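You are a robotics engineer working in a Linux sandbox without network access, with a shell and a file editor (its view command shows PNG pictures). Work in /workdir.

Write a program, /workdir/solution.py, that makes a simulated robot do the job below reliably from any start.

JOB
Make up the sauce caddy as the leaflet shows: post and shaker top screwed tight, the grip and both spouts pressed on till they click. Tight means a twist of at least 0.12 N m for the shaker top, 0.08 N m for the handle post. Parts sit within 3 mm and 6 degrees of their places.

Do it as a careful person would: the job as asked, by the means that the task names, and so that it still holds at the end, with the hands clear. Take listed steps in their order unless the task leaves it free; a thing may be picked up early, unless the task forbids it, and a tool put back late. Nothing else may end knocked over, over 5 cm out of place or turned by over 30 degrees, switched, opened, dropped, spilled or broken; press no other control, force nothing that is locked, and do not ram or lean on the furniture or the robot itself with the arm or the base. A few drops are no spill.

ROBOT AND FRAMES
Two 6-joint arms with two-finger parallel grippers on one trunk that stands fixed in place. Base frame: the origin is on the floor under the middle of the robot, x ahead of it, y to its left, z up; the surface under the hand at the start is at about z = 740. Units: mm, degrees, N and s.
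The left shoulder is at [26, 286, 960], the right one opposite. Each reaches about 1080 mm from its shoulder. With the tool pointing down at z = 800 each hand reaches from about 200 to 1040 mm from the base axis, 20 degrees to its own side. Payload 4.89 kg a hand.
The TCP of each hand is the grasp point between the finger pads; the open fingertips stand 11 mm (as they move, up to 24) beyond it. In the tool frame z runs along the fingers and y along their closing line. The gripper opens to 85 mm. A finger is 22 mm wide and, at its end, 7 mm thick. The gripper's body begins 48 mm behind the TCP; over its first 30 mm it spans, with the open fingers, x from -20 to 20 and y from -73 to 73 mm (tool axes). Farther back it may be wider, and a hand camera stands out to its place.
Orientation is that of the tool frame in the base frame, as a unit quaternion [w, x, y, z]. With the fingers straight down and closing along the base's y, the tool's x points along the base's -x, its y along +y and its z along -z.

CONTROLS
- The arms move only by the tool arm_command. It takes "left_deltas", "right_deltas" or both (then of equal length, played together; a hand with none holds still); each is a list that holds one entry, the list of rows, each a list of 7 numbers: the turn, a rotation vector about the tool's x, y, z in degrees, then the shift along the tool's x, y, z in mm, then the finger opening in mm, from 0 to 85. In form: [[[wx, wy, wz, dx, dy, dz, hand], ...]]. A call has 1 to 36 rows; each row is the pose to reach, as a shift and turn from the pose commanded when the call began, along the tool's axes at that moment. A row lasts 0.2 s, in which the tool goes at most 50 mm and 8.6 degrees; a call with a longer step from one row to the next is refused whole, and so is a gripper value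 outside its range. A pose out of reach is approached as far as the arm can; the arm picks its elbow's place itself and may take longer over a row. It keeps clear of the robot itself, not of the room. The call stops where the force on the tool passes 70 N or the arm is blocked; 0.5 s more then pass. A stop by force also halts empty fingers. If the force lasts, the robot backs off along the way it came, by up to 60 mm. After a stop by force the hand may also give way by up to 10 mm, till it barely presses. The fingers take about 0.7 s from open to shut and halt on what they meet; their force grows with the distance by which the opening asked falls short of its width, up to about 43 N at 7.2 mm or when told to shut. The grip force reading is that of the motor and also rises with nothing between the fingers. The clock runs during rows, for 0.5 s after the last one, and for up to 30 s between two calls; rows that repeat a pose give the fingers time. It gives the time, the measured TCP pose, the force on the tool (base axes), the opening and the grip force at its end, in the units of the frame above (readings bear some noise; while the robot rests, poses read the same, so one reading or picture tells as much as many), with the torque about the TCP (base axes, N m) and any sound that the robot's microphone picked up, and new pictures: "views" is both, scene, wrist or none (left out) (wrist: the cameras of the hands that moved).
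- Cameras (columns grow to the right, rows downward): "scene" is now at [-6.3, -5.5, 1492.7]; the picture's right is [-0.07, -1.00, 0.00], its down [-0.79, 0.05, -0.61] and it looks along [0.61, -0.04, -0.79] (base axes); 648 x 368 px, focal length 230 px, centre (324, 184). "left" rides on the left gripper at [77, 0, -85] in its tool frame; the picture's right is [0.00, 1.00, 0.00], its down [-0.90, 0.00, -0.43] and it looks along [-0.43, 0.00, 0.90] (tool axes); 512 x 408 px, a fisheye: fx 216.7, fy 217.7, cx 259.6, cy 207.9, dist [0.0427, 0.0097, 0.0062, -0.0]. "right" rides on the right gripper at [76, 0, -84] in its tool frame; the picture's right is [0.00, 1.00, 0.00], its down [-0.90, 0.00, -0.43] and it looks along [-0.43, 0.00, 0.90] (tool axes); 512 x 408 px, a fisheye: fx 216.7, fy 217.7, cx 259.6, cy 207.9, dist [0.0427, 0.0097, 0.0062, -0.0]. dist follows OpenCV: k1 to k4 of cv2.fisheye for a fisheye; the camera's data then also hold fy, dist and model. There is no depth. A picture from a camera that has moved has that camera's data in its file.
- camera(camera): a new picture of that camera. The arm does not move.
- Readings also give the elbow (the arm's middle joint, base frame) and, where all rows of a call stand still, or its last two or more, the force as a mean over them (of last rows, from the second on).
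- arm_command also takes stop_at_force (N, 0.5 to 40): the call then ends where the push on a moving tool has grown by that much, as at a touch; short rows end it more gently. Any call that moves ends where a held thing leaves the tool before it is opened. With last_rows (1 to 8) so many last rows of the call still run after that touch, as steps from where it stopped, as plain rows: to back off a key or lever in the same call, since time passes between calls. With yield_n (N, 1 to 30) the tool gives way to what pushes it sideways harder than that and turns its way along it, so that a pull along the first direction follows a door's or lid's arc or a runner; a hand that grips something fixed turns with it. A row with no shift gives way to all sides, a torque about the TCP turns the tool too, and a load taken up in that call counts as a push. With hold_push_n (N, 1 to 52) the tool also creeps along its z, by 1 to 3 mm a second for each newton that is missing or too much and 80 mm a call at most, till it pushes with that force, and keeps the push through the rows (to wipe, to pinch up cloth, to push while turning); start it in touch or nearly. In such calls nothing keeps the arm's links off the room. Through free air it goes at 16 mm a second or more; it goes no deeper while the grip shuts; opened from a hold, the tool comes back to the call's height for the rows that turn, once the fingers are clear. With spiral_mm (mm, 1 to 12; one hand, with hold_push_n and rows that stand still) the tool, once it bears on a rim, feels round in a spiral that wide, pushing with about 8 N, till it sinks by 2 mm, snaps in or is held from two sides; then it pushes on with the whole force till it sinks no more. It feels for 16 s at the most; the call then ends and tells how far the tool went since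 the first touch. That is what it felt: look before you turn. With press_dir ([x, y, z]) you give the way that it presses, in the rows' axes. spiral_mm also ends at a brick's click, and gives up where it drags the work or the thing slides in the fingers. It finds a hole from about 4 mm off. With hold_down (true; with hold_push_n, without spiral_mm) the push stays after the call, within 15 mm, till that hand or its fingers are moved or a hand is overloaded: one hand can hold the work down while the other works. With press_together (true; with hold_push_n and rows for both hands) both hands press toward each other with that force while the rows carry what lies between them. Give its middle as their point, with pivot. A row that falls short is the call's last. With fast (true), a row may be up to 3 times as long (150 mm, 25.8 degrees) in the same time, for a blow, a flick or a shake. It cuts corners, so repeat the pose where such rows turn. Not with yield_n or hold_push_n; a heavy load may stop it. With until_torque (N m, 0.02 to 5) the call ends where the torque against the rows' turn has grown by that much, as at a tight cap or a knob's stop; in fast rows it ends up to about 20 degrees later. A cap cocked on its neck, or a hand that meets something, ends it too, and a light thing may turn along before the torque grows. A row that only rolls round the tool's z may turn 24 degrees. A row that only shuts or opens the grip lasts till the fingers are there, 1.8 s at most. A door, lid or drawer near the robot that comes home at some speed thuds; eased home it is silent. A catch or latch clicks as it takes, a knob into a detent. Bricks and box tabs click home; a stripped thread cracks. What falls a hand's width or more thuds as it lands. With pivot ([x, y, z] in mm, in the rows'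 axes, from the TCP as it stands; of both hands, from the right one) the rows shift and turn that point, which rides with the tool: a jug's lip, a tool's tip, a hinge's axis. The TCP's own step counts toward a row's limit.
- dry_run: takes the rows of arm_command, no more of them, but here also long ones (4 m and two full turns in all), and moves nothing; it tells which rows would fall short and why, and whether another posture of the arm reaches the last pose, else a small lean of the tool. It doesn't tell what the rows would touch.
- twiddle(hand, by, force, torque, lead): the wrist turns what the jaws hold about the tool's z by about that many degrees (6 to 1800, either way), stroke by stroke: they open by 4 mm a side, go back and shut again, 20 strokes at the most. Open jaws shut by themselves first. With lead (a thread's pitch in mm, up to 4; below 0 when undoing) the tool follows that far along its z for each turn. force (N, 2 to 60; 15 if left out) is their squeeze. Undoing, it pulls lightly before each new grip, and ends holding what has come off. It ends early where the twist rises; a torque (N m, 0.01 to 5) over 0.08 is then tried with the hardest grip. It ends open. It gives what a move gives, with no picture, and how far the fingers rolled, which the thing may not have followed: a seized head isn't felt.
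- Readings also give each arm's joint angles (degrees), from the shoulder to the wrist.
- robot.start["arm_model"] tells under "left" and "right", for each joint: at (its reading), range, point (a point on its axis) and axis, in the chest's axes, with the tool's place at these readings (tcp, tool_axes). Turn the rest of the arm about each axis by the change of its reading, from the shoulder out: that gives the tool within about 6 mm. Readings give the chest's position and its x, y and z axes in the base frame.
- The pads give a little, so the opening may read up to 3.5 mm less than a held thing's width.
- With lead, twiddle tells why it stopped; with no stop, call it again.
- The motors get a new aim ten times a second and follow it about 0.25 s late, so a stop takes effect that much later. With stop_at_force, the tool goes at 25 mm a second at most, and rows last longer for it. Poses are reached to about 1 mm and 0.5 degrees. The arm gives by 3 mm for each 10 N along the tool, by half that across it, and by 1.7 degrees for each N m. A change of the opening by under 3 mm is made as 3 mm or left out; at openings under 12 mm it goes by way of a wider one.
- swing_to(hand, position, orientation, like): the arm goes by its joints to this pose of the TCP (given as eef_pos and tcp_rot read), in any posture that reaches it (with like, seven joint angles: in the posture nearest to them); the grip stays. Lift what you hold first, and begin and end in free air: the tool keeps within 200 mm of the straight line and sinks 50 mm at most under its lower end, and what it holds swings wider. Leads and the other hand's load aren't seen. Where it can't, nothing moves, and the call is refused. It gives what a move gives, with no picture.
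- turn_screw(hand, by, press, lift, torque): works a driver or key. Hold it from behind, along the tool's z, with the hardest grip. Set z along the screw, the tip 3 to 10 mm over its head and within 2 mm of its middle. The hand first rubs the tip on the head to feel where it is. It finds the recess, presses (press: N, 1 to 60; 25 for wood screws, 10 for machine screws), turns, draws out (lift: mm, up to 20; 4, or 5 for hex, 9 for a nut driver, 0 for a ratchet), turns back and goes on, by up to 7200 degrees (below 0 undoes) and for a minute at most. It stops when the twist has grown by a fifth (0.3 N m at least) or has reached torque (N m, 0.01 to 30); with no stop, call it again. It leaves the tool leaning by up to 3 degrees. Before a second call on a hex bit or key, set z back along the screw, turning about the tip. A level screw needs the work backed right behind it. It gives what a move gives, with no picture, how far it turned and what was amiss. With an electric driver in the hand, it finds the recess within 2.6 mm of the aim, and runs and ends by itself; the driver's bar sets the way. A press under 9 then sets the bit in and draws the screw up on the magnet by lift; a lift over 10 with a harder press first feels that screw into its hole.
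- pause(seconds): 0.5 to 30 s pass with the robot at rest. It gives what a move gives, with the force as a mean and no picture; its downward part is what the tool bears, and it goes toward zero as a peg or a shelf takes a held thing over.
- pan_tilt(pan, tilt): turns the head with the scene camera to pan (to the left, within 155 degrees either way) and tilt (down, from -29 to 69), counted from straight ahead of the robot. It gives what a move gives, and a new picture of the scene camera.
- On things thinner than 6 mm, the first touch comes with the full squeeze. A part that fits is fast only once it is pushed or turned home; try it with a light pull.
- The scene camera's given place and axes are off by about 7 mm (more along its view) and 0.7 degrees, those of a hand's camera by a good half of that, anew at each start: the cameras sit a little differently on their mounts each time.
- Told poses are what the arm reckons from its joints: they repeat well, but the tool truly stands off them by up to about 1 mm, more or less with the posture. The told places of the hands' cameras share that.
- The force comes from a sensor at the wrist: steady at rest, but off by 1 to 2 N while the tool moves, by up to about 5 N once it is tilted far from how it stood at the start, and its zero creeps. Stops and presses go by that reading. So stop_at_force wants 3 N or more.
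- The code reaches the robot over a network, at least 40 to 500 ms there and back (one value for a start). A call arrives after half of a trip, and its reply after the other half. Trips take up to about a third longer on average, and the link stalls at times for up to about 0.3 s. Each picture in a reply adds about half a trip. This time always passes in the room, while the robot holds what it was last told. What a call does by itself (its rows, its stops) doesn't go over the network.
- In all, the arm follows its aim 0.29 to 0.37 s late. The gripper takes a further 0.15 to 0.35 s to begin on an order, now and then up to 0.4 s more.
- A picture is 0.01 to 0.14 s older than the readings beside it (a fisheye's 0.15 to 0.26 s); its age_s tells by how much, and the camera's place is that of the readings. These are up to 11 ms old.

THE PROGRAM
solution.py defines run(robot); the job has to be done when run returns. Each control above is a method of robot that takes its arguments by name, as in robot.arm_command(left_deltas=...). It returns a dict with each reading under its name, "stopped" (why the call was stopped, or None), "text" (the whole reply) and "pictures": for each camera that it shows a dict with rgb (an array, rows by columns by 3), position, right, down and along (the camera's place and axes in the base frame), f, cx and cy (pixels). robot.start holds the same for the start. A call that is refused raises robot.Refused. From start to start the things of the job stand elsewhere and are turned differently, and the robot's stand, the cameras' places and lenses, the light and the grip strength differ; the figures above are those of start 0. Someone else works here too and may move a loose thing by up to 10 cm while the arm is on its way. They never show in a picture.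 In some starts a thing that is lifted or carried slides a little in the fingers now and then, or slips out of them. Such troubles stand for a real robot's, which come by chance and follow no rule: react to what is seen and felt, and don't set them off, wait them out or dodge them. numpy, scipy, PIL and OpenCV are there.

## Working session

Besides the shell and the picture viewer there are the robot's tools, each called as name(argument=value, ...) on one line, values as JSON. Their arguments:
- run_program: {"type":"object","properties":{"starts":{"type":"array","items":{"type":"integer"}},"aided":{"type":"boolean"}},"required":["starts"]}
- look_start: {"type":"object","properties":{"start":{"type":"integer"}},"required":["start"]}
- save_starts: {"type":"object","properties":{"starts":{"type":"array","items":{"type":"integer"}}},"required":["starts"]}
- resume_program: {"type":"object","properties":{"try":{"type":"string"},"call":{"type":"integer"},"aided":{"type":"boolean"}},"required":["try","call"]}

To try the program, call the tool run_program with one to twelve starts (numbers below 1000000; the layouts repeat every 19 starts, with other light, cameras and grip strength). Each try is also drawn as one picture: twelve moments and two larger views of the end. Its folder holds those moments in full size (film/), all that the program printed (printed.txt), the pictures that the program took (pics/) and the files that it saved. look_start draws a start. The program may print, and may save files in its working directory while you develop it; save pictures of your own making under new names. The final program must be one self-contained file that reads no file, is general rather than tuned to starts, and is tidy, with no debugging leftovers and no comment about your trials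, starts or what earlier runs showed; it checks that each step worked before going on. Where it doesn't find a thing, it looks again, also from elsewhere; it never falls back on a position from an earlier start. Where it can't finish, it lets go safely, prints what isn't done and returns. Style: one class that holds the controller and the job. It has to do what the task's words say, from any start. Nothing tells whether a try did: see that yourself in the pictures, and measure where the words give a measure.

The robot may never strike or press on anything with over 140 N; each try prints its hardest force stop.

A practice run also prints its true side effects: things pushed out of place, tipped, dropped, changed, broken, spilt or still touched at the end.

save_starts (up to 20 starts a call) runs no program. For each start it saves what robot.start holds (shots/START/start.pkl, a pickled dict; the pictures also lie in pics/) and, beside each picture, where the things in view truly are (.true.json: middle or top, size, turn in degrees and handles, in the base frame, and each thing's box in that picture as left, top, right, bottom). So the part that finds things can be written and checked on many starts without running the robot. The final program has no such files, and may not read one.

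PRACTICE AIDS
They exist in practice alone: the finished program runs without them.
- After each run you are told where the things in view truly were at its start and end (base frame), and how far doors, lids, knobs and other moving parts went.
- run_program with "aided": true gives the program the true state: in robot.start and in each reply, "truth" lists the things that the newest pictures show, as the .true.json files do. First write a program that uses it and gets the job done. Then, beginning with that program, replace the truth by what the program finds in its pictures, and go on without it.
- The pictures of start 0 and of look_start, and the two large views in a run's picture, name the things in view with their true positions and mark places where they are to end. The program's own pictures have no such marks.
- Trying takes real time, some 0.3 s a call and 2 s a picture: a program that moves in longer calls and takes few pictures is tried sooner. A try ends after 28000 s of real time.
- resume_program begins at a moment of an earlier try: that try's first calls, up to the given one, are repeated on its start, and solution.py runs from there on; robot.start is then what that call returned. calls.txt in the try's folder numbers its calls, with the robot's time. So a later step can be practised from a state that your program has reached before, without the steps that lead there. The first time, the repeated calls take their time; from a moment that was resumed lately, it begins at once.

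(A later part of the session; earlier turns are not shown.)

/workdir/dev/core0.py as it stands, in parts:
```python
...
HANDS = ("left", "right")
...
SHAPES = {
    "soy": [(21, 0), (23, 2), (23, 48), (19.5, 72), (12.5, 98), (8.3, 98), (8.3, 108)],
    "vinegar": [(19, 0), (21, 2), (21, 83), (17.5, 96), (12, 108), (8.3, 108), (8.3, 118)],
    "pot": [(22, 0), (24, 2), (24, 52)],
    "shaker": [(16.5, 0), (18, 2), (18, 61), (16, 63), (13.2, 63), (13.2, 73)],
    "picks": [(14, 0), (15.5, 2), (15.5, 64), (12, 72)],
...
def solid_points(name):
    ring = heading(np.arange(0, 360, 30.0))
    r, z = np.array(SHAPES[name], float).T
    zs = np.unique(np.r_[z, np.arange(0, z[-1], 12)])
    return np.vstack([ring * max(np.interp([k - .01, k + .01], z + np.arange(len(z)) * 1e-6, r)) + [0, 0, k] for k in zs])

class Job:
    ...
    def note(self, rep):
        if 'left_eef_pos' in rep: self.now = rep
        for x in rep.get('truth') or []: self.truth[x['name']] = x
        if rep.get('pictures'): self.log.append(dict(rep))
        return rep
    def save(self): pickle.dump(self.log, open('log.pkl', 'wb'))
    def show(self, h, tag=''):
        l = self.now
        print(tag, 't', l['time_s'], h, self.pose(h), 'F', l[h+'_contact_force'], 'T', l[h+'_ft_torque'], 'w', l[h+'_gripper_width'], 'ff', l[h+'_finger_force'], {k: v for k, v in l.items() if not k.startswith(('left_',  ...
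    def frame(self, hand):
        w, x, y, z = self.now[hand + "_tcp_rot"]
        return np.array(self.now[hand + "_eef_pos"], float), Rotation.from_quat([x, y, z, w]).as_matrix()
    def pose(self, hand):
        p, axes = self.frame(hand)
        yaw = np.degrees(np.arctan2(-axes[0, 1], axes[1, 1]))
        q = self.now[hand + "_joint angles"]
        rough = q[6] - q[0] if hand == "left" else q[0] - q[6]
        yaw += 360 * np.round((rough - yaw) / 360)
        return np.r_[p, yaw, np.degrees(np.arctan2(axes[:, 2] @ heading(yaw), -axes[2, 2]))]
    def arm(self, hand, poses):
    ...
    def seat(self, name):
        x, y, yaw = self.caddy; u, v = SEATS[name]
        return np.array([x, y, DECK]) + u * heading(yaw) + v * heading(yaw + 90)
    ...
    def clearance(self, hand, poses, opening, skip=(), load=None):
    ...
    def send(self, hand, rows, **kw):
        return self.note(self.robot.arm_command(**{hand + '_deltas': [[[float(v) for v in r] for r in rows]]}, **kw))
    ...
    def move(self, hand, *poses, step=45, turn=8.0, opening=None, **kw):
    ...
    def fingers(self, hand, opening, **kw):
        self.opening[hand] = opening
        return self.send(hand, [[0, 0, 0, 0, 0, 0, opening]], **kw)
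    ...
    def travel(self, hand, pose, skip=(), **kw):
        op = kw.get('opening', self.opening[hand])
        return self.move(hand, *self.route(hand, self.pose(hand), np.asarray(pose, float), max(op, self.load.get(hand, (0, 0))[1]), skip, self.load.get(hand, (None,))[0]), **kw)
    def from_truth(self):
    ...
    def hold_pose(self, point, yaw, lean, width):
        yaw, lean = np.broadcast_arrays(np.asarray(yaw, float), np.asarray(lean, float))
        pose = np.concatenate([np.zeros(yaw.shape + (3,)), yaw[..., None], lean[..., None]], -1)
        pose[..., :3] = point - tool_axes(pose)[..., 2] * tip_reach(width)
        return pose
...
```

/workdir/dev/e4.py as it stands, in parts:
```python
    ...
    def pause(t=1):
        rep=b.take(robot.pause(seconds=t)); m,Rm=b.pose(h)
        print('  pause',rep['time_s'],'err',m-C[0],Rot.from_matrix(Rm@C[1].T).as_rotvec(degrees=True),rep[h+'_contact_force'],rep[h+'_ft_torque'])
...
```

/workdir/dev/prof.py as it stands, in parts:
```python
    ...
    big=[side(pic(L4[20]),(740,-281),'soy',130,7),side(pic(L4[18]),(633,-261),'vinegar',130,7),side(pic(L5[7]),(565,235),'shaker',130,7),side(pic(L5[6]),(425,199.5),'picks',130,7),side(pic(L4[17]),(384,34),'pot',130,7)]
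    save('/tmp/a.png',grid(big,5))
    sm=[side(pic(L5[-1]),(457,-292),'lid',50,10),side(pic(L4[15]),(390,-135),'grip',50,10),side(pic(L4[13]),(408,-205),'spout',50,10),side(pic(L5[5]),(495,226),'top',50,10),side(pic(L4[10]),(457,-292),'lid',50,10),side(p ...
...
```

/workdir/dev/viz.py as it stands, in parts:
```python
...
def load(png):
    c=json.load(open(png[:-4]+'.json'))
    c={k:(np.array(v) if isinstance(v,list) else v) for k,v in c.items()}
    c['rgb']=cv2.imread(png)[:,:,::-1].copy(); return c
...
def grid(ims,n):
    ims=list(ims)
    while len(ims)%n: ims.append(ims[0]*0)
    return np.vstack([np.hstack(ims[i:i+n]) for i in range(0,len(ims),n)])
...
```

View /workdir/start0/pics/000_scene.png

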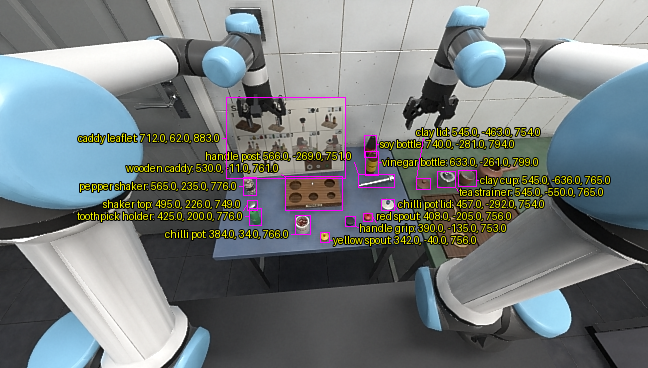

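```bash
cd /workdir && cat runs/008_start0/printed.txt; ls runs/008_start0 runs/008_start0/pics; cat shots/0/pics/*scene*.true.json | head -60; ls shots/0 shots/0/pics
```

```text
over t 10.5 left [ 564.2  -239.2   794.5    98.17  -44.74] F [0.1, -1.6, -0.1] T [0.12, -0.04, 0.07] w 34.0 ff 0.0 {} 
down t 12.3 left [ 562.2  -240.1   766.8    98.12  -45.3 ] F [0.2, -1.8, 0.2] T [0.17, -0.03, 0.07] w 34.0 ff 0.0 {} 
shut t 13.8 left [ 561.1  -239.8   766.9    98.12  -45.3 ] F [-0.1, -1.8, 0.1] T [0.17, -0.03, 0.05] w 12.8 ff 42.5 {} 
lift t 15.1 left [ 562.1  -240.2   796.6    97.67  -44.59] F [-0.5, -1.8, -1.8] T [0.16, -0.1, 0.09] w 12.8 ff 42.5 {} 
{'name': 'handle post', 'centre': [566.0, -269.0, 781.0], 'size': [32.0, 32.0, 146.0], 'yaw': 109.0, 'tilt': 94, 'foot_top_z': [760.0, 802.0]}
above well t 19.6 left [535.3    2.7  904.1   90.19  49.76] F [0.5, 0.5, -0.3] T [-0.1, 0.1, 0.12] w 12.8 ff 42.8 {} 
stood t 22.5 left [535.9    2.6  870.5   90.21  49.83] F [0.7, 0.9, 1.4] T [-0.08, 0.14, 0.17] w 12.8 ff 42.1 {} stopped in row 11 (left hand): the force on the tool changed by as much as was asked; the commanded pose now l
[535.89   2.3  870.67  90.    50.  ] {'name': 'handle post', 'centre': [536.0, 20.0, 843.0], 'size': [32.0, 32.0, 146.0], 'yaw': -90.0, 'tilt': 1, 'foot_top_z': [770.0, 916.0]}
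open t 23.8 left [535.9    2.6  870.5   90.21  49.83] F [0.6, 0.5, 0.6] T [-0.07, 0.1, 0.14] w 33.6 ff 0.1 {} 
{'name': 'handle post', 'centre': [535.0, 21.0, 843.0], 'size': [32.0, 32.0, 146.0], 'yaw': -90.0, 'tilt': 0, 'foot_top_z': [770.0, 916.0]} [535.89  20.23 770.  ]
top t 32.6 left [534.7   20.9  904.1   -0.11  -0.11] F [0.2, -0.1, 0.5] T [0.01, 0.01, 0.01] w 33.6 ff 0.1 {} 
shut t 34.1 left [534.7   21.   904.1   -0.11  -0.11] F [0.1, -0.5, 0.5] T [0.01, -0.03, 0.01] w 12.8 ff 42.7 {} 
{'name': 'handle post', 'centre': [535.0, 21.0, 843.0], 'size': [32.0, 32.0, 146.0], 'yaw': -90.0, 'tilt': 0, 'foot_top_z': [770.0, 916.0]}
shut2 t 39.9 left [534.8   20.9  904.2  -89.84  -0.16] F [0.2, -0.2, 0.4] T [0.01, 0.02, 0.01] w 12.8 ff 43.0 {} 
{'name': 'handle post', 'centre': [535.0, 21.0, 843.0], 'size': [32.0, 32.0, 146.0], 'yaw': -90.0, 'tilt': 0, 'foot_top_z': [770.0, 916.0]}
lift t 41.0 left [534.6   20.8  924.2  -89.84  -0.16] F [0.1, -0.2, -1.8] T [0.02, 0.0, 0.0] w 12.8 ff 43.0 {} 
{'name': 'handle post', 'centre': [535.0, 21.0, 863.0], 'size': [32.0, 32.0, 146.0], 'yaw': -90.0, 'tilt': 0, 'foot_top_z': [790.0, 936.0]}
hover t 43.3 left [559.9  -10.   921.2  -60.1    0.11] F [0.0, -0.2, -0.7] T [0.02, -0.01, 0.01] w 12.8 ff 42.2 {} 
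[560.05 -10.64 904.3  -60.     0.  ]
touch t 45.8 left [560.3  -10.9  908.4  -60.1    0.11] F [-0.2, 0.6, 0.8] T [-0.03, -0.07, 0.02] w 12.8 ff 42.8 {} stopped in row 9 (left hand): the force on the tool changed by as much as was asked; the commanded pose now li
{'name': 'handle post', 'centre': [560.0, -11.0, 847.0], 'size': [32.0, 32.0, 146.0], 'yaw': -61.0, 'tilt': 0, 'foot_top_z': [774.0, 920.0]}
spiral t 63.1 left [570.2  -11.5  907.8  -61.02   0.2 ] F [4.0, -2.6, 3.8] T [0.02, -0.03, 0.02] w 12.8 ff 42.4 {'the left tool went since the first touch': [9.8, -0.9, -0.6]} 
{'name': 'handle post', 'centre': [570.0, -12.0, 847.0], 'size': [32.0, 32.0, 146.0], 'yaw': -66.0, 'tilt': 0, 'foot_top_z': [774.0, 920.0]}
runs/008_start0:
calls.txt
film
film.png
log.pkl
pics
printed.txt
solution.py

runs/008_start0/pics:
000_left.json
000_left.png
000_right.json
000_right.png
000_scene.json
000_scene.png
005_left.json
005_left.png
007_left.json
007_left.png
008_left.json
008_left.png
008_scene.json
008_scene.png
009_left.json
009_left.png
010_left.json
010_left.png
011_left.json
011_left.png
013_left.json
013_left.png
016_left.json
016_left.png
020_left.json
020_left.png
021_left.json
021_left.png
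023_left.json
023_left.png
024_left.json
024_left.png
026_left.json
026_left.png
{"time_s": 0.0, "things": [{"name": "wooden caddy", "centre": [530.0, -11.0, 761.0], "size": [210.0, 128.0, 42.0], "yaw": -90.0, "tilt": 0, "foot_top_z": [740.0, 782.0], "box": [285, 176, 342, 210]}, {"name": "soy bottle", "centre": [740.0, -281.0, 794.0], "size": [46.0, 46.0, 108.0], "yaw": -55.0, "tilt": 0, "foot_top_z": [740.0, 848.0], "box": [364, 135, 376, 157]}, {"name": "vinegar bottle", "centre": [633.0, -261.0, 799.0], "size": [42.0, 42.0, 118.0], "yaw": 88.0, "tilt": 0, "foot_top_z": [740.0, 858.0], "box": [365, 151, 378, 175]}, {"name": "chilli pot", "centre": [384.0, 34.0, 766.0], "size": [48.0, 48.0, 52.0], "yaw": -115.0, "tilt": 0, "foot_top_z": [740.0, 792.0], "box": [295, 215, 310, 234]}, {"name": "pepper shaker", "centre": [565.0, 235.0, 776.0], "size": [36.0, 36.0, 73.0], "yaw": 20.0, "tilt": 0, "foot_top_z": [740.0, 813.0], "box": [243, 177, 256, 195]}, {"name": "toothpick holder", "centre": [425.0, 200.0, 776.0], "size": [31.0, 31.0, 72.0], "yaw": 49.0, "tilt": 0, "foot_top_z": [740.0, 812.0], "box": [249, 208, 261, 225]}, {"name": "chilli pot lid", "centre": [457.0, -292.0, 754.0], "size": [48.0, 48.0, 28.0], "yaw": -19.0, "tilt": 0, "foot_top_z": [740.0, 768.0], "box": [381, 199, 394, 210]}, {"name": "handle post", "centre": [566.0, -269.0, 751.0], "size": [32.0, 32.0, 146.0], "yaw": 98.0, "tilt": 95, "foot_top_z": [730.0, 773.0], "box": [358, 174, 394, 187]}, {"name": "handle grip", "centre": [390.0, -135.0, 753.0], "size": [34.0, 34.0, 26.0], "yaw": -117.0, "tilt": 0, "foot_top_z": [740.0, 766.0], "box": [345, 216, 355, 226]}, {"name": "red spout", "centre": [408.0, -205.0, 756.0], "size": [28.0, 28.0, 33.0], "yaw": 28.0, "tilt": 0, "foot_top_z": [740.0, 773.0], "box":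 [363, 213, 372, 221]}, {"name": "yellow spout", "centre": [342.0, -40.0, 756.0], "size": [28.0, 28.0, 33.0], "yaw": -79.0, "tilt": 0, "foot_top_z": [740.0, 773.0], "box": [320, 232, 329, 242]}, {"name": "shaker top", "centre": [495.0, 226.0, 749.0], "size": [35.0, 35.0, 18.0], "yaw": -170.0, "tilt": 0, "foot_top_z": [740.0, 758.0], "box": [247, 200, 257, 210]}, {"name": "caddy leaflet", "centre": [712.0, 62.0, 883.0], "size": [420.0, 145.0, 287.0], "yaw": -88.0, "tilt": 0, "foot_top_z": [740.0, 1027.0], "box": [226, 97, 345, 178]}, {"name": "clay lid", "centre": [545.0, -463.0, 754.0], "size": [56.0, 56.0, 29.0], "yaw": -90.0, "tilt": 0, "foot_top_z": [740.0, 769.0], "box": [416, 178, 430, 189]}, {"name": "tea strainer", "centre": [545.0, -550.0, 765.0], "size": [56.0, 56.0, 50.0], "yaw": -90.0, "tilt": 0, "foot_top_z": [740.0, 790.0], "box": [437, 171, 455, 187]}, {"name": "clay cup", "centre": [545.0, -636.0, 765.0], "size": [54.0, 53.0, 50.0], "yaw": -90.0, "tilt": 0, "foot_top_z": [740.0, 790.0], "box": [458, 170, 476, 186]}]}shots/0:
pics
start.pkl

shots/0/pics:
000_left.json
000_left.png
000_left.true.json
000_right.json
000_right.png
000_right.true.json
000_scene.json
000_scene.png
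000_scene.true.json
```

```bash
cd /workdir && cat > dev/e6.py <<'EOF'
def run(robot):
    j=Job(robot); h='left'; j.opening[h]=0
    j.show(h,'start')
    def tr():
        j.note(robot.camera(camera='scene')); print('   ',j.truth['handle post'],j.truth['wooden caddy']['centre'],j.truth['wooden caddy']['yaw'])
    for k in range(8):
        p=j.pose(h)
        rows=[[0,0,20*(i+1),0,0,0,0] for i in range(6)]
        r=j.send(h,rows,hold_push_n=6,until_torque=0.1); j.show(h,'turn'); tr()
        if r['stopped']: print(r['text']); break
        j.fingers(h,24); j.show(h,'open')
        j.send(h,[[0,0,-20*(i+1),0,0,0,24] for i in range(6)])
        j.fingers(h,0); j.show(h,'shut')
    j.save()
EOF
cat dev/core0.py dev/e6.py > solution.py
```

```text
(no output)
```

resume_program(try="runs/008_start0", call=20, aided=true)

```text
start 0: the program ran to its end; ended at 101 s after 40 calls; force stops 0; side effects: sc post is still touched; picture: runs/009_start0/film.png
truly, at the start (base frame, mm): wooden caddy middle [530.0, -11.0, 761.0], turned -90.0 degrees; soy bottle middle [740.0, -281.0, 794.0], turned -55.0 degrees; vinegar bottle middle [633.0, -261.0, 799.0], turned 88.0 degrees; chilli pot middle [384.0, 34.0, 766.0], turned -115.0 degrees; pepper shaker middle [565.0, 235.0, 776.0], turned 20.0 degrees; toothpick holder middle [425.0, 200.0, 776.0], turned 49.0 degrees; chilli pot lid middle [457.0, -292.0, 754.0], turned -19.0 degrees; handle post middle [566.0, -269.0, 751.0], turned 98.0 degrees; handle grip middle [390.0, -135.0, 753.0], turned -117.0 degrees; red spout middle [408.0, -205.0, 756.0], turned 28.0 degrees; yellow spout middle [342.0, -40.0, 756.0], turned -79.0 degrees; shaker top middle [495.0, 226.0, 749.0], turned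 -170.0 degrees; caddy leaflet middle [712.0, 62.0, 883.0], turned -88.0 degrees; clay lid middle [545.0, -463.0, 754.0], turned -90.0 degrees; tea strainer middle [545.0, -550.0, 765.0], turned -90.0 degrees; clay cup middle [545.0, -636.0, 765.0], turned -90.0 degrees
truly, at the end (base frame, mm): wooden caddy middle [530.0, -11.0, 761.0], turned -90.0 degrees; soy bottle middle [740.0, -281.0, 794.0], turned -55.0 degrees; vinegar bottle middle [633.0, -261.0, 799.0], turned 88.0 degrees; chilli pot middle [384.0, 34.0, 766.0], turned -115.0 degrees; pepper shaker middle [565.0, 235.0, 776.0], turned 20.0 degrees; toothpick holder middle [425.0, 200.0, 776.0], turned 49.0 degrees; chilli pot lid middle [457.0, -292.0, 754.0], turned -19.0 degrees; handle post middle [560.0, -11.0, 844.0], turned 57.0 degrees; handle grip middle [390.0, -135.0, 753.0], turned -117.0 degrees; red spout middle [408.0, -205.0, 756.0], turned 28.0 degrees; yellow spout middle [342.0, -40.0, 756.0], turned -79.0 degrees; shaker top middle [495.0, 226.0, 749.0], turned -170.0 degrees; caddy leaflet middle [712.0, 62.0, 883.0], turned -88.0 degrees; tea strainer middle [545.0, -550.0, 765.0], turned -90.0 degrees; tea tray middle [360.0, -605.0, 747.0], turned 0.0 degrees; clay lid middle [545.0, -463.0, 754.0], turned -90.0 degrees
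2 {} 
    {'name': 'handle post', 'centre': [560.0, -11.0, 846.0], 'size': [32.0, 32.0, 146.0], 'yaw': 178.0, 'tilt': 0, 'foot_top_z': [773.0, 919.0]} [530.0, -11.0, 761.0] -90.0
open t 70.3 left [ 560.3   -10.6   899.7  -179.89    0.  ] F [0.1, -0.3, 0.6] T [0.05, 0.01, 0.01] w 23.6 ff 0.1 {} 
shut t 73.4 left [560.4  -10.8  897.6  -60.     0.41] F [-0.5, 0.0, 0.0] T [-0.03, -0.04, -0.01] w 12.8 ff 42.9 {} 
turn t 75.2 left [ 560.3   -10.8   897.3  -180.23   -0.  ] F [-0.7, 1.1, 6.3] T [-0.01, 0.1, 0.02] w 12.8 ff 42.8 {} 
    {'name': 'handle post', 'centre': [560.0, -11.0, 845.0], 'size': [32.0, 32.0, 146.0], 'yaw': 58.0, 'tilt': 0, 'foot_top_z': [772.0, 918.0]} [530.0, -11.0, 761.0] -90.0
open t 77.0 left [ 560.3   -10.8   897.2  -180.23   -0.  ] F [0.2, -0.1, 0.1] T [0.02, 0.03, 0.01] w 24.0 ff 0.1 {} 
shut t 80.1 left [560.3  -10.9  894.5  -60.26  -0.02] F [0.2, 0.2, 0.4] T [-0.02, 0.01, 0.01] w 12.8 ff 42.8 {} 
turn t 82.0 left [ 560.5   -10.9   894.2  -180.23    0.11] F [-1.3, 0.9, 6.2] T [0.05, 0.05, 0.02] w 12.8 ff 43.1 {} 
    {'name': 'handle post', 'centre': [560.0, -11.0, 845.0], 'size': [32.0, 32.0, 146.0], 'yaw': -62.0, 'tilt': 0, 'foot_top_z': [772.0, 918.0]} [530.0, -11.0, 761.0] -90.0
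open t 83.7 left [ 560.4   -10.9   894.2  -180.23    0.11] F [0.0, -0.4, 0.1] T [0.05, 0.01, -0.01] w 24.0 ff 0.0 {} 
shut t 86.8 left [560.1  -10.8  892.4  -59.85  -0.02] F [0.9, 0.3, 0.1] T [-0.04, 0.05, 0.02] w 12.8 ff 43.2 {} 
turn t 88.7 left [ 560.7   -11.    892.   -180.      0.11] F [-1.5, 1.2, 6.5] T [0.03, 0.06, 0.01] w 12.8 ff 43.6 {} 
    {'name': 'handle post', 'centre': [560.0, -11.0, 845.0], 'size': [32.0, 32.0, 146.0], 'yaw': 178.0, 'tilt': 0, 'foot_top_z': [772.0, 918.0]} [530.0, -11.0, 761.0] -90.0
open t 90.5 left [ 560.6   -11.    892.   -180.      0.11] F [-0.1, -0.2, 0.2] T [0.01, -0.01, 0.01] w 23.6 ff 0.0 {} 
shut t 93.8 left [560.1  -10.4  889.   -59.84   0.14] F [0.2, -0.2, 0.4] T [0.02, 0.02, 0.01] w 12.8 ff 43.2 {} 
turn t 95.6 left [ 560.5   -10.6   888.6  -180.11   -0.11] F [-1.5, 0.3, 6.8] T [0.14, 0.17, 0.02] w 12.8 ff 42.8 {} 
    {'name': 'handle post', 'centre': [560.0, -11.0, 844.0], 'size': [32.0, 32.0, 146.0], 'yaw': 57.0, 'tilt': 0, 'foot_top_z': [771.0, 917.0]} [530.0, -11.0, 761.0] -90.0
open t 97.4 left [ 560.4   -10.5   888.6  -180.34   -0.12] F [0.0, -0.2, -0.1] T [0.02, 0.01, 0.0] w 23.6 ff 0.1 {} 
shut t 100.7 left [560.1  -10.7  886.2  -59.75   0.14] F [0.0, -0.2, -0.1] T [0.02, -0.01, 0.02] w 12.8 ff 42.8 {}
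```

```bash
cd /workdir && cat > dev/e6.py <<'EOF'
def run(robot):
    j=Job(robot); h='left'; j.opening[h]=0
    j.show(h,'start')
    def tr():
        j.note(robot.camera(camera='scene')); t=j.truth['handle post']; print('   ',t['centre'],t['yaw'],t['tilt'],j.truth['wooden caddy']['centre'],j.truth['wooden caddy']['yaw'])
    for k in range(5):
        rows=[[0,0,10*(i+1),0,0,0,0] for i in range(12)]
        r=j.send(h,rows,hold_push_n=6,until_torque=0.12); j.show(h,'turn'); tr()
        if r['stopped']: print(r['text']); break
        j.fingers(h,24)
        j.send(h,[[0,0,-20*(i+1),0,0,-2.5,24] for i in range(6)])
        j.fingers(h,0)
    r=j.note(robot.pause(seconds=1)); j.show(h,'pause'); tr()
    j.fingers(h,24); j.show(h,'open'); tr()
    j.save()
EOF
cat dev/core0.py dev/e6.py > solution.py; cat runs/009_start0/calls.txt | tail -3
```

```text
58 97.4 s arm_command
59 99.3 s arm_command
60 100.7 s arm_command
```

resume_program(try="runs/009_start0", call=60, aided=true)

```text
start 0: the program crashed; ended at 106 s after 4 calls; force stops 0; side effects: none; picture: runs/010_start0/film.png
truly, at the start (base frame, mm): wooden caddy middle [530.0, -11.0, 761.0], turned -90.0 degrees; soy bottle middle [740.0, -281.0, 794.0], turned -55.0 degrees; vinegar bottle middle [633.0, -261.0, 799.0], turned 88.0 degrees; chilli pot middle [384.0, 34.0, 766.0], turned -115.0 degrees; pepper shaker middle [565.0, 235.0, 776.0], turned 20.0 degrees; toothpick holder middle [425.0, 200.0, 776.0], turned 49.0 degrees; chilli pot lid middle [457.0, -292.0, 754.0], turned -19.0 degrees; handle post middle [566.0, -269.0, 751.0], turned 98.0 degrees; handle grip middle [390.0, -135.0, 753.0], turned -117.0 degrees; red spout middle [408.0, -205.0, 756.0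], turned 28.0 degrees; yellow spout middle [342.0, -40.0, 756.0], turned -79.0 degrees; shaker top middle [495.0, 226.0, 749.0], turned -170.0 degrees; caddy leaflet middle [712.0, 62.0, 883.0], turned -88.0 degrees; clay lid middle [545.0, -463.0, 754.0], turned -90.0 degrees; tea strainer middle [545.0, -550.0, 765.0], turned -90.0 degrees; clay cup middle [545.0, -636.0, 765.0], turned -90.0 degrees
truly, at the end (base frame, mm): wooden caddy middle [530.0, -11.0, 761.0], turned -90.0 degrees; soy bottle middle [740.0, -281.0, 794.0], turned -55.0 degrees; vinegar bottle middle [633.0, -261.0, 799.0], turned 88.0 degrees; chilli pot middle [384.0, 34.0, 766.0], turned -115.0 degrees; pepper shaker middle [565.0, 235.0, 776.0], turned 20.0 degrees; toothpick holder middle [425.0, 200.0, 776.0], turned 49.0 degrees; chilli pot lid middle [457.0, -292.0, 754.0], turned -19.0 degrees; handle post middle [560.0, -11.0, 844.0], turned -63.0 degrees; handle grip middle [390.0, -135.0, 753.0], turned -117.0 degrees; red spout middle [408.0, -205.0, 756.0], turned 28.0 degrees; yellow spout middle [342.0, -40.0, 756.0], turned -79.0 degrees; shaker top middle [495.0, 226.0, 749.0], turned -170.0 degrees; caddy leaflet middle [712.0, 62.0, 883.0], turned -88.0 degrees; tea strainer middle [545.0, -550.0, 765.0], turned -90.0 degrees; tea tray middle [360.0, -605.0, 747.0], turned 0.0 degrees; clay lid middle [545.0, -463.0, 754.0], turned -90.0 degrees
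start t 100.7 left [560.3  -10.9  886.3  -59.84   0.24] F [0.0, -0.2, -0.1] T [0.02, -0.01, 0.02] w 12.8 ff 43.0 {} 
turn t 103.8 left [ 560.4   -10.9   885.9  -180.      0.11] F [-0.6, 0.3, 4.4] T [0.01, 0.01, 0.01] w 12.8 ff 43.2 {} 
    [560.0, -11.0, 844.0] -63.0 0 [530.0, -11.0, 761.0] -90.0
Traceback (most recent call last):
  File "solution.py", line 239, in run
    j.send(h,[[0,0,-20*(i+1),0,0,-2.5,24] for i in range(6)])
    ~~~~~~^^^^^^^^^^^^^^^^^^^^^^^^^^^^^^^^^^^^^^^^^^^^^^^^^^^
  File "solution.py", line 155, in send
    return self.note(self.robot.arm_command(**{hand + '_deltas': [[[float(v) for v in r] for r in rows]]}, **kw))
                     ~~~~~~~~~~~~~~~~~~~~~~^^^^^^^^^^^^^^^^^^^^^^^^^^^^^^^^^^^^^^^^^^^^^^^^^^^^^^^^^^^^^^^^^^^^^
Refused: row 1 steps farther than a row can; nothing moved
```

```bash
cd /workdir && sed -i 's/j.send(h,\[\[0,0,-20\*(i+1),0,0,-2.5,24\] for i in range(6)\])/j.send(h,[[0,0,-20*i,0,0,-2.5,24] for i in range(7)])/' dev/e6.py && cat dev/core0.py dev/e6.py > solution.py
```

```text
(no output)
```

resume_program(try="runs/009_start0", call=60, aided=true)

```text
start 0: the program ran to its end; ended at 132 s after 21 calls; force stops 0; side effects: none; picture: runs/011_start0/film.png
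truly, at the start (base frame, mm): wooden caddy middle [530.0, -11.0, 761.0], turned -90.0 degrees; soy bottle middle [740.0, -281.0, 794.0], turned -55.0 degrees; vinegar bottle middle [633.0, -261.0, 799.0], turned 88.0 degrees; chilli pot middle [384.0, 34.0, 766.0], turned -115.0 degrees; pepper shaker middle [565.0, 235.0, 776.0], turned 20.0 degrees; toothpick holder middle [425.0, 200.0, 776.0], turned 49.0 degrees; chilli pot lid middle [457.0, -292.0, 754.0], turned -19.0 degrees; handle post middle [566.0, -269.0, 751.0], turned 98.0 degrees; handle grip middle [390.0, -135.0, 753.0], turned -117.0 degrees; red spout middle [408.0, -205.0, 756.0], turned 28.0 degrees; yellow spout middle [342.0, -40.0, 756.0], turned -79.0 degrees; shaker top middle [495.0, 226.0, 749.0], turned -170.0 degrees; caddy leaflet middle [712.0, 62.0, 883.0], turned -88.0 degrees; clay lid middle [545.0, -463.0, 754.0], turned -90.0 degrees; tea strainer middle [545.0, -550.0, 765.0], turned -90.0 degrees; clay cup middle [545.0, -636.0, 765.0], turned -90.0 degrees
truly, at the end (base frame, mm): wooden caddy middle [530.0, -11.0, 761.0], turned -90.0 degrees; soy bottle middle [740.0, -281.0, 794.0], turned -55.0 degrees; vinegar bottle middle [633.0, -261.0, 799.0], turned 88.0 degrees; chilli pot middle [384.0, 34.0, 766.0], turned -115.0 degrees; pepper shaker middle [565.0, 235.0, 776.0], turned 20.0 degrees; toothpick holder middle [425.0, 200.0, 776.0], turned 49.0 degrees; chilli pot lid middle [457.0, -292.0, 754.0], turned -19.0 degrees; handle post middle [560.0, -11.0, 843.0], turned -53.0 degrees; handle grip middle [390.0, -135.0, 753.0], turned -117.0 degrees; red spout middle [408.0, -205.0, 756.0], turned 28.0 degrees; yellow spout middle [342.0, -40.0, 756.0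], turned -79.0 degrees; shaker top middle [495.0, 226.0, 749.0], turned -170.0 degrees; caddy leaflet middle [712.0, 62.0, 883.0], turned -88.0 degrees; tea strainer middle [545.0, -550.0, 765.0], turned -90.0 degrees; tea tray middle [360.0, -605.0, 747.0], turned 0.0 degrees; clay lid middle [545.0, -463.0, 754.0], turned -90.0 degrees
start t 100.7 left [560.3  -10.9  886.3  -59.84   0.24] F [0.0, -0.2, -0.1] T [0.02, -0.01, 0.02] w 12.8 ff 43.0 {} 
turn t 103.8 left [ 560.4   -10.9   885.9  -180.      0.11] F [-0.6, 0.3, 4.4] T [0.01, 0.01, 0.01] w 12.8 ff 43.2 {} 
    [560.0, -11.0, 844.0] -63.0 0 [530.0, -11.0, 761.0] -90.0
turn t 112.1 left [ 560.4   -10.9   885.6  -180.11   -0.11] F [-1.5, 0.7, 6.6] T [0.07, 0.04, 0.01] w 12.8 ff 43.6 {} 
    [560.0, -11.0, 844.0] 177.0 0 [530.0, -11.0, 761.0] -90.0
turn t 120.3 left [ 560.5   -10.9   885.3  -179.89    0.11] F [-0.9, 0.7, 6.6] T [-0.01, 0.02, 0.02] w 12.8 ff 43.0 {} 
    [560.0, -11.0, 843.0] 57.0 0 [530.0, -11.0, 761.0] -90.0
turn t 128.9 left [ 560.4   -10.9   884.8  -169.45    0.01] F [-0.1, 0.3, 1.3] T [0.01, -0.03, -0.13] w 12.8 ff 43.1 {} stopped in row 12 (left hand): the torque grew by the amount asked; the commanded pose is now the measured one
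    [560.0, -11.0, 843.0] -53.0 0 [530.0, -11.0, 761.0] -90.0
time_s: 128.9
left_eef_pos: [560.4, -10.9, 884.8]
left_tcp_rot: [0.001, 0.996, 0.092, 0.0]
left_contact_force: [-0.1, 0.3, 1.3]
left_ft_torque: [0.01, -0.03, -0.13]
left_gripper_width: 12.8
left_finger_force: 43.1
left_joint angles: [29.0, 29.7, 0.0, 91.4, 121.2, 89.9, -140.5]
left_elbow: [241.0, 311.9, 1329.1]
right_eef_pos: [400.0, -499.7, 1019.5]
right_tcp_rot: [0.0, 0.0, 1.0, 0.0]
right_contact_force: [-0.2, -0.4, 0.2]
right_ft_torque: [0.07, -0.03, -0.01]
right_gripper_width: 85.2
right_finger_force: 0.1
right_joint angles: [-35.8, -21.9, 0.0, 125.6, 103.7, 90.0, -35.8]
right_elbow: [-64.0, -322.0, 1353.9]
left joints allow a turn about the tool's z of: [30.0, -310.0]
chest position: [-0.1, -0.0, 960.1]
chest axes: [[1.0, 0.0, 0.0], [0.0, 1.0, 0.0], [0.0, 0.0, 1.0]]
head pan, tilt: [-3.9, 52.2]
stopped in row 12 (left hand): the torque grew by the amount asked; the commanded pose is now the measured one
pause t 130.5 left [ 560.4   -10.9   884.8  -169.45    0.01] F [-0.1, 0.0, 0.0] T [0.02, -0.06, -0.1] w 12.8 ff 43.2 {} 
    [560.0, -11.0, 843.0] -53.0 0 [530.0, -11.0, 761.0] -90.0
open t 131.9 left [ 560.4   -10.9   884.8  -169.45    0.01] F [0.2, -0.4, 0.3] T [0.04, 0.02, 0.0] w 24.0 ff 0.2 {} 
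    [560.0, -11.0, 843.0] -53.0 0 [530.0, -11.0, 761.0] -90.0
```

```bash
cd /workdir && cat > dev/core1.py <<'EOF'
# tip height above the part's bottom, width
HOLD={'soy':(99.5,16.6),'vinegar':(109.5,16.6),'pot':(32,48),'shaker':(42,36),'picks':(42,31),'lid':(16,15),'grip':(9,34),'red':(3,28),'yellow':(3,28),'top':(2,35)}
FULL={'soy':'soy bottle','vinegar':'vinegar bottle','pot':'chilli pot','shaker':'pepper shaker','picks':'toothpick holder','lid':'chilli pot lid','post':'handle post','grip':'handle grip','red':'red spout','yellow':'yellow spout','top':'shaker top'}
PARK={'left':np.array([400,500,1020,0,0.]),'right':np.array([400,-500,1020,0,0.])}
UP=np.array([0,0,1.,0,0])
class Job(Job):
    def grasp_poses(self,name,origin,yaws,lean):
        z,w=HOLD[name]
        return self.hold_pose(origin+[0,0,z+(11*abs(np.sin(np.radians(lean))) if z<5 or z>90 else 0)],yaws,lean,w)
    def plan_carry(self,name,dest,host=(),leans=(0,-12,12,-24,24,-36,-48),hands=HANDS):
        o=self.parts[name][0]; w=HOLD[name][1]; yaws=np.arange(-195,196,15.); best=None
        for lean in leans:
            for hand in hands:
                a=self.grasp_poses(name,o,yaws,lean); b=self.grasp_poses(name,dest,yaws,lean)
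                ga=np.min([self.clearance(hand,a+UP*k,w+18,(name,)) for k in (0,30)],0)
                gb=np.min([self.clearance(hand,b+UP*k,w+12,(name,)+tuple(host)) for k in (0,30)],0)
                sa=np.minimum(ga,12)+np.minimum(self.arm(hand,a)[0],25)/5-abs(yaws)/100
                sb=np.minimum(gb,12)+np.minimum(self.arm(hand,b)[0],25)/5-abs(yaws)/100
                i,k=np.argmax(sa),np.argmax(sb); s=sa[i]+sb[k]-abs(lean)/6
                if best is None or s>best[0]: best=(s,hand,a[i],b[k],ga[i],gb[k])
            if best[0]>30: break
        return best
    def tr(self,*names):
        self.note(self.robot.camera(camera='scene'))
        print('     ',[(n,self.truth[FULL[n]]['centre'],self.truth[FULL[n]]['yaw'],self.truth[FULL[n]]['tilt'],self.truth[FULL[n]]['foot_top_z']) for n in names],self.truth['wooden caddy']['centre'],self.truth['wooden caddy']['yaw'])
    def fetch(self,name,dest,host=(),above=25,**kw):
        s,h,a,b,ga,gb=self.plan_carry(name,dest,host,**kw); print('==',name,h,a,b,ga,gb)
        other=HANDS[h=='left']
        if np.linalg.norm(self.pose(other)[:3]-PARK[other][:3])>30: self.travel(other,PARK[other])
        w=HOLD[name][1]; top=SHAPES[name][-1][1]-HOLD[name][0]
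        self.travel(h,a+UP*(top+15),opening=w+18,views='wrist')
        self.move(h,a,step=5,stop_at_force=6); self.fingers(h,0); self.show(h,'shut')
        o,_=self.parts.pop(name); p,R=self.frame(h)
        self.load[h]=((solid_points(name)+o-p)@R,w)
        self.travel(h,b+UP*above,views='wrist'); self.show(h,'hover'); self.tr(name)
        return h,b
    def leave(self,h,name,dest):
        self.fingers(h,HOLD[name][1]+12); self.load.pop(h,None); self.parts[name]=(np.array(dest),np.array([0,0,1.]))
        self.move(h,self.pose(h)+UP*(SHAPES[name][-1][1]-HOLD[name][0]+20),step=15,views='wrist'); self.tr(name)
EOF
cat > dev/e7.py <<'EOF'
def run(robot):
    j=Job(robot); h='left'; j.opening[h]=24; j.opening['right']=85
    j.note(robot.camera(camera='scene'))
    st=pickle.load(open('/workdir/dev/truth0.pkl','rb')) if False else None
    j.move(h,j.pose(h)+UP*80); j.travel if False else None
    j.move(h,[450,300,1020,0,0],PARK['left'],views='scene')
    j.from_truth(); j.caddy=np.array([530.05,-10.8,-89.7]); print(j.parts.keys())
    dest=j.seat('post')+[0,0,136]
    h,b=j.fetch('grip',dest,('post',))
    j.move(h,b-UP*8,step=2,stop_at_force=4); j.show(h,'touch'); print(b); j.tr('grip')
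    for f in (8,15,22,30):
        r=j.send(h,[[0,0,0,0,0,0,0]]*6,hold_push_n=f); j.show(h,'press%d'%f); j.tr('grip')
    j.leave(h,'grip',dest)
    for n in ('soy','vinegar'):
        dest=j.seat(n)-[0,0,20]
        h,b=j.fetch(n,dest,above=35)
        j.move(h,b-UP*10,step=4,stop_at_force=6); j.show(h,'touch'); print(b); j.tr(n)
        j.leave(h,n,dest)
    j.save()
EOF
cat dev/core0.py dev/core1.py dev/e7.py > solution.py; tail -3 runs/011_start0/calls.txt
```

```text
79 130.6 s camera
80 131.9 s arm_command
81 131.9 s camera
```

resume_program(try="runs/011_start0", call=80, aided=true)

```text
start 0: the program ran to its end; ended at 203 s after 43 calls; force stops 0; side effects: none; picture: runs/012_start0/film.png
truly, at the start (base frame, mm): wooden caddy middle [530.0, -11.0, 761.0], turned -90.0 degrees; soy bottle middle [740.0, -281.0, 794.0], turned -55.0 degrees; vinegar bottle middle [633.0, -261.0, 799.0], turned 88.0 degrees; chilli pot middle [384.0, 34.0, 766.0], turned -115.0 degrees; pepper shaker middle [565.0, 235.0, 776.0], turned 20.0 degrees; toothpick holder middle [425.0, 200.0, 776.0], turned 49.0 degrees; chilli pot lid middle [457.0, -292.0, 754.0], turned -19.0 degrees; handle post middle [566.0, -269.0, 751.0], turned 98.0 degrees; handle grip middle [390.0, -135.0, 753.0], turned -117.0 degrees; red spout middle [408.0, -205.0, 756.0], turned 28.0 degrees; yellow spout middle [342.0, -40.0, 756.0], turned -79.0 degrees; shaker top middle [495.0, 226.0, 749.0], turned -170.0 degrees; caddy leaflet middle [712.0, 62.0, 883.0], turned -88.0 degrees; clay lid middle [545.0, -463.0, 754.0], turned -90.0 degrees; tea strainer middle [545.0, -550.0, 765.0], turned -90.0 degrees; clay cup middle [545.0, -636.0, 765.0], turned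 -90.0 degrees
truly, at the end (base frame, mm): wooden caddy middle [530.0, -11.0, 761.0], turned -90.0 degrees; soy bottle middle [560.0, 57.0, 804.0], turned -85.0 degrees; vinegar bottle middle [561.0, -78.0, 809.0], turned 43.0 degrees; chilli pot middle [384.0, 34.0, 766.0], turned -115.0 degrees; pepper shaker middle [565.0, 235.0, 776.0], turned 20.0 degrees; toothpick holder middle [425.0, 200.0, 776.0], turned 49.0 degrees; chilli pot lid middle [457.0, -292.0, 754.0], turned -19.0 degrees; handle post middle [560.0, -11.0, 843.0], turned -53.0 degrees; handle grip middle [560.0, -11.0, 918.0], turned -117.0 degrees; red spout middle [408.0, -205.0, 756.0], turned 28.0 degrees; yellow spout middle [342.0, -40.0, 756.0], turned -79.0 degrees; shaker top middle [495.0, 226.0, 749.0], turned -170.0 degrees; caddy leaflet middle [712.0, 62.0, 883.0], turned -88.0 degrees; clay lid middle [545.0, -463.0, 754.0], turned -90.0 degrees; door lever middle [826.0, 511.0, 1021.0], turned to -0.0 degrees (shut 0.0, open 40.0)
truly, parts that move: light switch rocker turns from -7 (shut) to 7 (open) degrees: 7 at the start, 7 to 7 on the way, 7 at the end; door lever turns from 0 (shut) to 40 (open) degrees: -0 at the start, -0 to -0 on the way, -0 at the end
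1.2, 14.6] T [0.07, 0.04, 0.01] w 33.2 ff 42.6 {} 
      [('grip', [561.0, -11.0, 919.0], -117.0, 0, [906.0, 932.0])] [530.0, -11.0, 761.0] -90.0
press22 t 160.9 left [560.5  -11.3  937.9   -0.     0.23] F [-1.2, 2.0, 20.9] T [0.12, 0.0, 0.0] w 33.2 ff 42.7 {} 
      [('grip', [561.0, -12.0, 919.0], -117.0, 0, [906.0, 932.0])] [530.0, -11.0, 761.0] -90.0
press30 t 162.8 left [560.3  -11.1  937.     0.11   0.34] F [-2.6, 3.3, 29.2] T [0.18, 0.1, 0.05] w 33.2 ff 42.5 {'heard': 'snap'} 
      [('grip', [561.0, -11.0, 918.0], -117.0, 0, [905.0, 931.0])] [530.0, -11.0, 761.0] -90.0
      [('grip', [560.0, -11.0, 918.0], -117.0, 0, [905.0, 931.0])] [530.0, -11.0, 761.0] -90.0
== soy right [ 734.96 -281.    865.5     0.     12.  ] [555.33  59.88 875.5  -30.    12.  ] 18.2906494140625 12.469270455029235
shut t 177.8 right [ 734.4  -280.7   865.5     0.33   12.05] F [-0.2, -0.4, 0.7] T [0.05, 0.01, 0.01] w 18.0 ff 42.8 {} 
hover t 182.6 right [556.3   59.4  912.   -29.82  12.08] F [0.1, -0.2, -0.8] T [0.05, 0.08, 0.01] w 18.0 ff 43.0 {} 
      [('soy', [562.0, 57.0, 840.0], -85.0, 0, [786.0, 895.0])] [530.0, -11.0, 761.0] -90.0
touch t 185.7 right [555.3   59.8  875.4  -30.41  12.11] F [-0.2, -0.1, 1.7] T [0.07, 0.02, 0.01] w 18.0 ff 42.6 {} stopped in row 12 (right hand): the force on the tool changed by as much as was asked; the commanded pose now 
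[555.33  59.88 875.5  -30.    12.  ]
      [('soy', [560.0, 57.0, 804.0], -85.0, 0, [750.0, 858.0])] [530.0, -11.0, 761.0] -90.0
      [('soy', [560.0, 57.0, 804.0], -85.0, 0, [750.0, 858.0])] [530.0, -11.0, 761.0] -90.0
== vinegar right [ 633.   -261.    873.74    0.      0.  ] [560.41 -78.64 883.74 -45.     0.  ] 30.0 12.443349463172073
shut t 195.3 right [ 632.8  -260.8   873.7     0.11    0.23] F [-0.9, -0.4, 1.2] T [0.06, -0.11, -0.01] w 18.0 ff 42.8 {} 
hover t 197.9 right [560.8  -79.3  919.4  -45.13  -0.04] F [-0.8, -0.3, -1.4] T [0.02, -0.1, 0.0] w 18.0 ff 42.9 {} 
      [('vinegar', [561.0, -79.0, 845.0], 43.0, 0, [785.0, 904.0])] [530.0, -11.0, 761.0] -90.0
touch t 200.9 right [560.2  -78.4  883.9  -45.03  -0.04] F [-0.7, -0.2, -0.9] T [0.01, -0.11, -0.01] w 18.0 ff 42.5 {} stopped in row 12 (right hand): the force on the tool changed by as much as was asked; the commanded pose now 
[560.41 -78.64 883.74 -45.     0.  ]
      [('vinegar', [560.0, -78.0, 809.0], 43.0, 0, [750.0, 868.0])] [530.0, -11.0, 761.0] -90.0
      [('vinegar', [561.0, -78.0, 809.0], 43.0, 0, [750.0, 868.0])] [530.0, -11.0, 761.0] -90.0
```

```bash
cd /workdir && head -14 runs/012_start0/printed.txt; python3 dev/sheet.py runs/012_start0 '[0:0]' 2>/dev/null; ls runs/012_start0/pics | grep -v json | tr '\n' ' '; cat > dev/sheet.py <<'EOF'
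import sys; sys.path.insert(0,'dev')
from viz import *
d=sys.argv[1]; fs=[f for f in sorted(glob.glob(d+'/pics/*.png')) if not f.split('/')[-1].startswith('000')]
if len(sys.argv)>3: fs=[f for f in fs if not f.endswith('scene.png')]
if len(sys.argv)>2: fs=eval('fs['+sys.argv[2]+']')
ims=[]
for f in fs:
    im=cv2.imread(f)
    if im.shape[0]!=408: im=cv2.resize(im[40:300,160:486],(512,408))
    cv2.putText(im,f.split('/')[-1][:-4],(3,18),0,.6,(0,255,255),1); ims.append(im)
cv2.imwrite('/tmp/a.png',grid(ims,3))
EOF
python3 dev/sheet.py runs/012_start0 ':' w
```

```text
dict_keys(['soy', 'vinegar', 'pot', 'shaker', 'picks', 'lid', 'post', 'grip', 'red', 'yellow', 'top'])
== grip left [ 390.   -135.    772.18    0.      0.  ] [560.05 -10.64 938.18   0.     0.  ] 17.78049716414141 30.0
shut t 148.4 left [ 390.3  -135.2   771.8     0.      0.11] F [0.3, -0.2, 0.2] T [0.0, 0.04, 0.01] w 33.2 ff 43.2 {} 
hover t 151.3 left [559.8  -10.1  963.7    0.     0.23] F [0.1, 0.2, 0.3] T [-0.04, 0.02, 0.0] w 33.2 ff 43.1 {} 
      [('grip', [560.0, -11.0, 945.0], -117.0, 0, [932.0, 958.0])] [530.0, -11.0, 761.0] -90.0
touch t 155.1 left [559.8  -10.7  938.2    0.     0.11] F [0.1, -0.1, 0.8] T [0.0, 0.01, 0.02] w 33.2 ff 43.0 {} stopped in row 15 (left hand): the force on the tool changed by as much as was asked; the commanded pose now l
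[560.05 -10.64 938.18   0.     0.  ]
      [('grip', [560.0, -11.0, 919.0], -117.0, 0, [906.0, 932.0])] [530.0, -11.0, 761.0] -90.0
press8 t 157.0 left [560.1  -11.   938.2    0.     0.23] F [-0.5, 0.5, 6.7] T [0.01, 0.03, 0.02] w 33.2 ff 42.6 {} 
      [('grip', [561.0, -11.0, 919.0], -117.0, 0, [906.0, 932.0])] [530.0, -11.0, 761.0] -90.0
press15 t 158.9 left [560.7  -11.2  938.     0.     0.11] F [-1.7, 1.2, 14.6] T [0.07, 0.04, 0.01] w 33.2 ff 42.6 {} 
      [('grip', [561.0, -11.0, 919.0], -117.0, 0, [906.0, 932.0])] [530.0, -11.0, 761.0] -90.0
press22 t 160.9 left [560.5  -11.3  937.9   -0.     0.23] F [-1.2, 2.0, 20.9] T [0.12, 0.0, 0.0] w 33.2 ff 42.7 {} 
      [('grip', [561.0, -12.0, 919.0], -117.0, 0, [906.0, 932.0])] [530.0, -11.0, 761.0] -90.0
104_scene.png 107_scene.png 108_left.png 112_left.png 113_scene.png 115_scene.png 117_scene.png 119_scene.png 121_scene.png 123_scene.png 125_left.png 126_scene.png 128_right.png 132_right.png 133_scene.png 135_scene.png 137_right.png 138_scene.png 139_right.png 142_right.png 143_scene.png 145_scene.png 147_right.png 148_scene.png 
```

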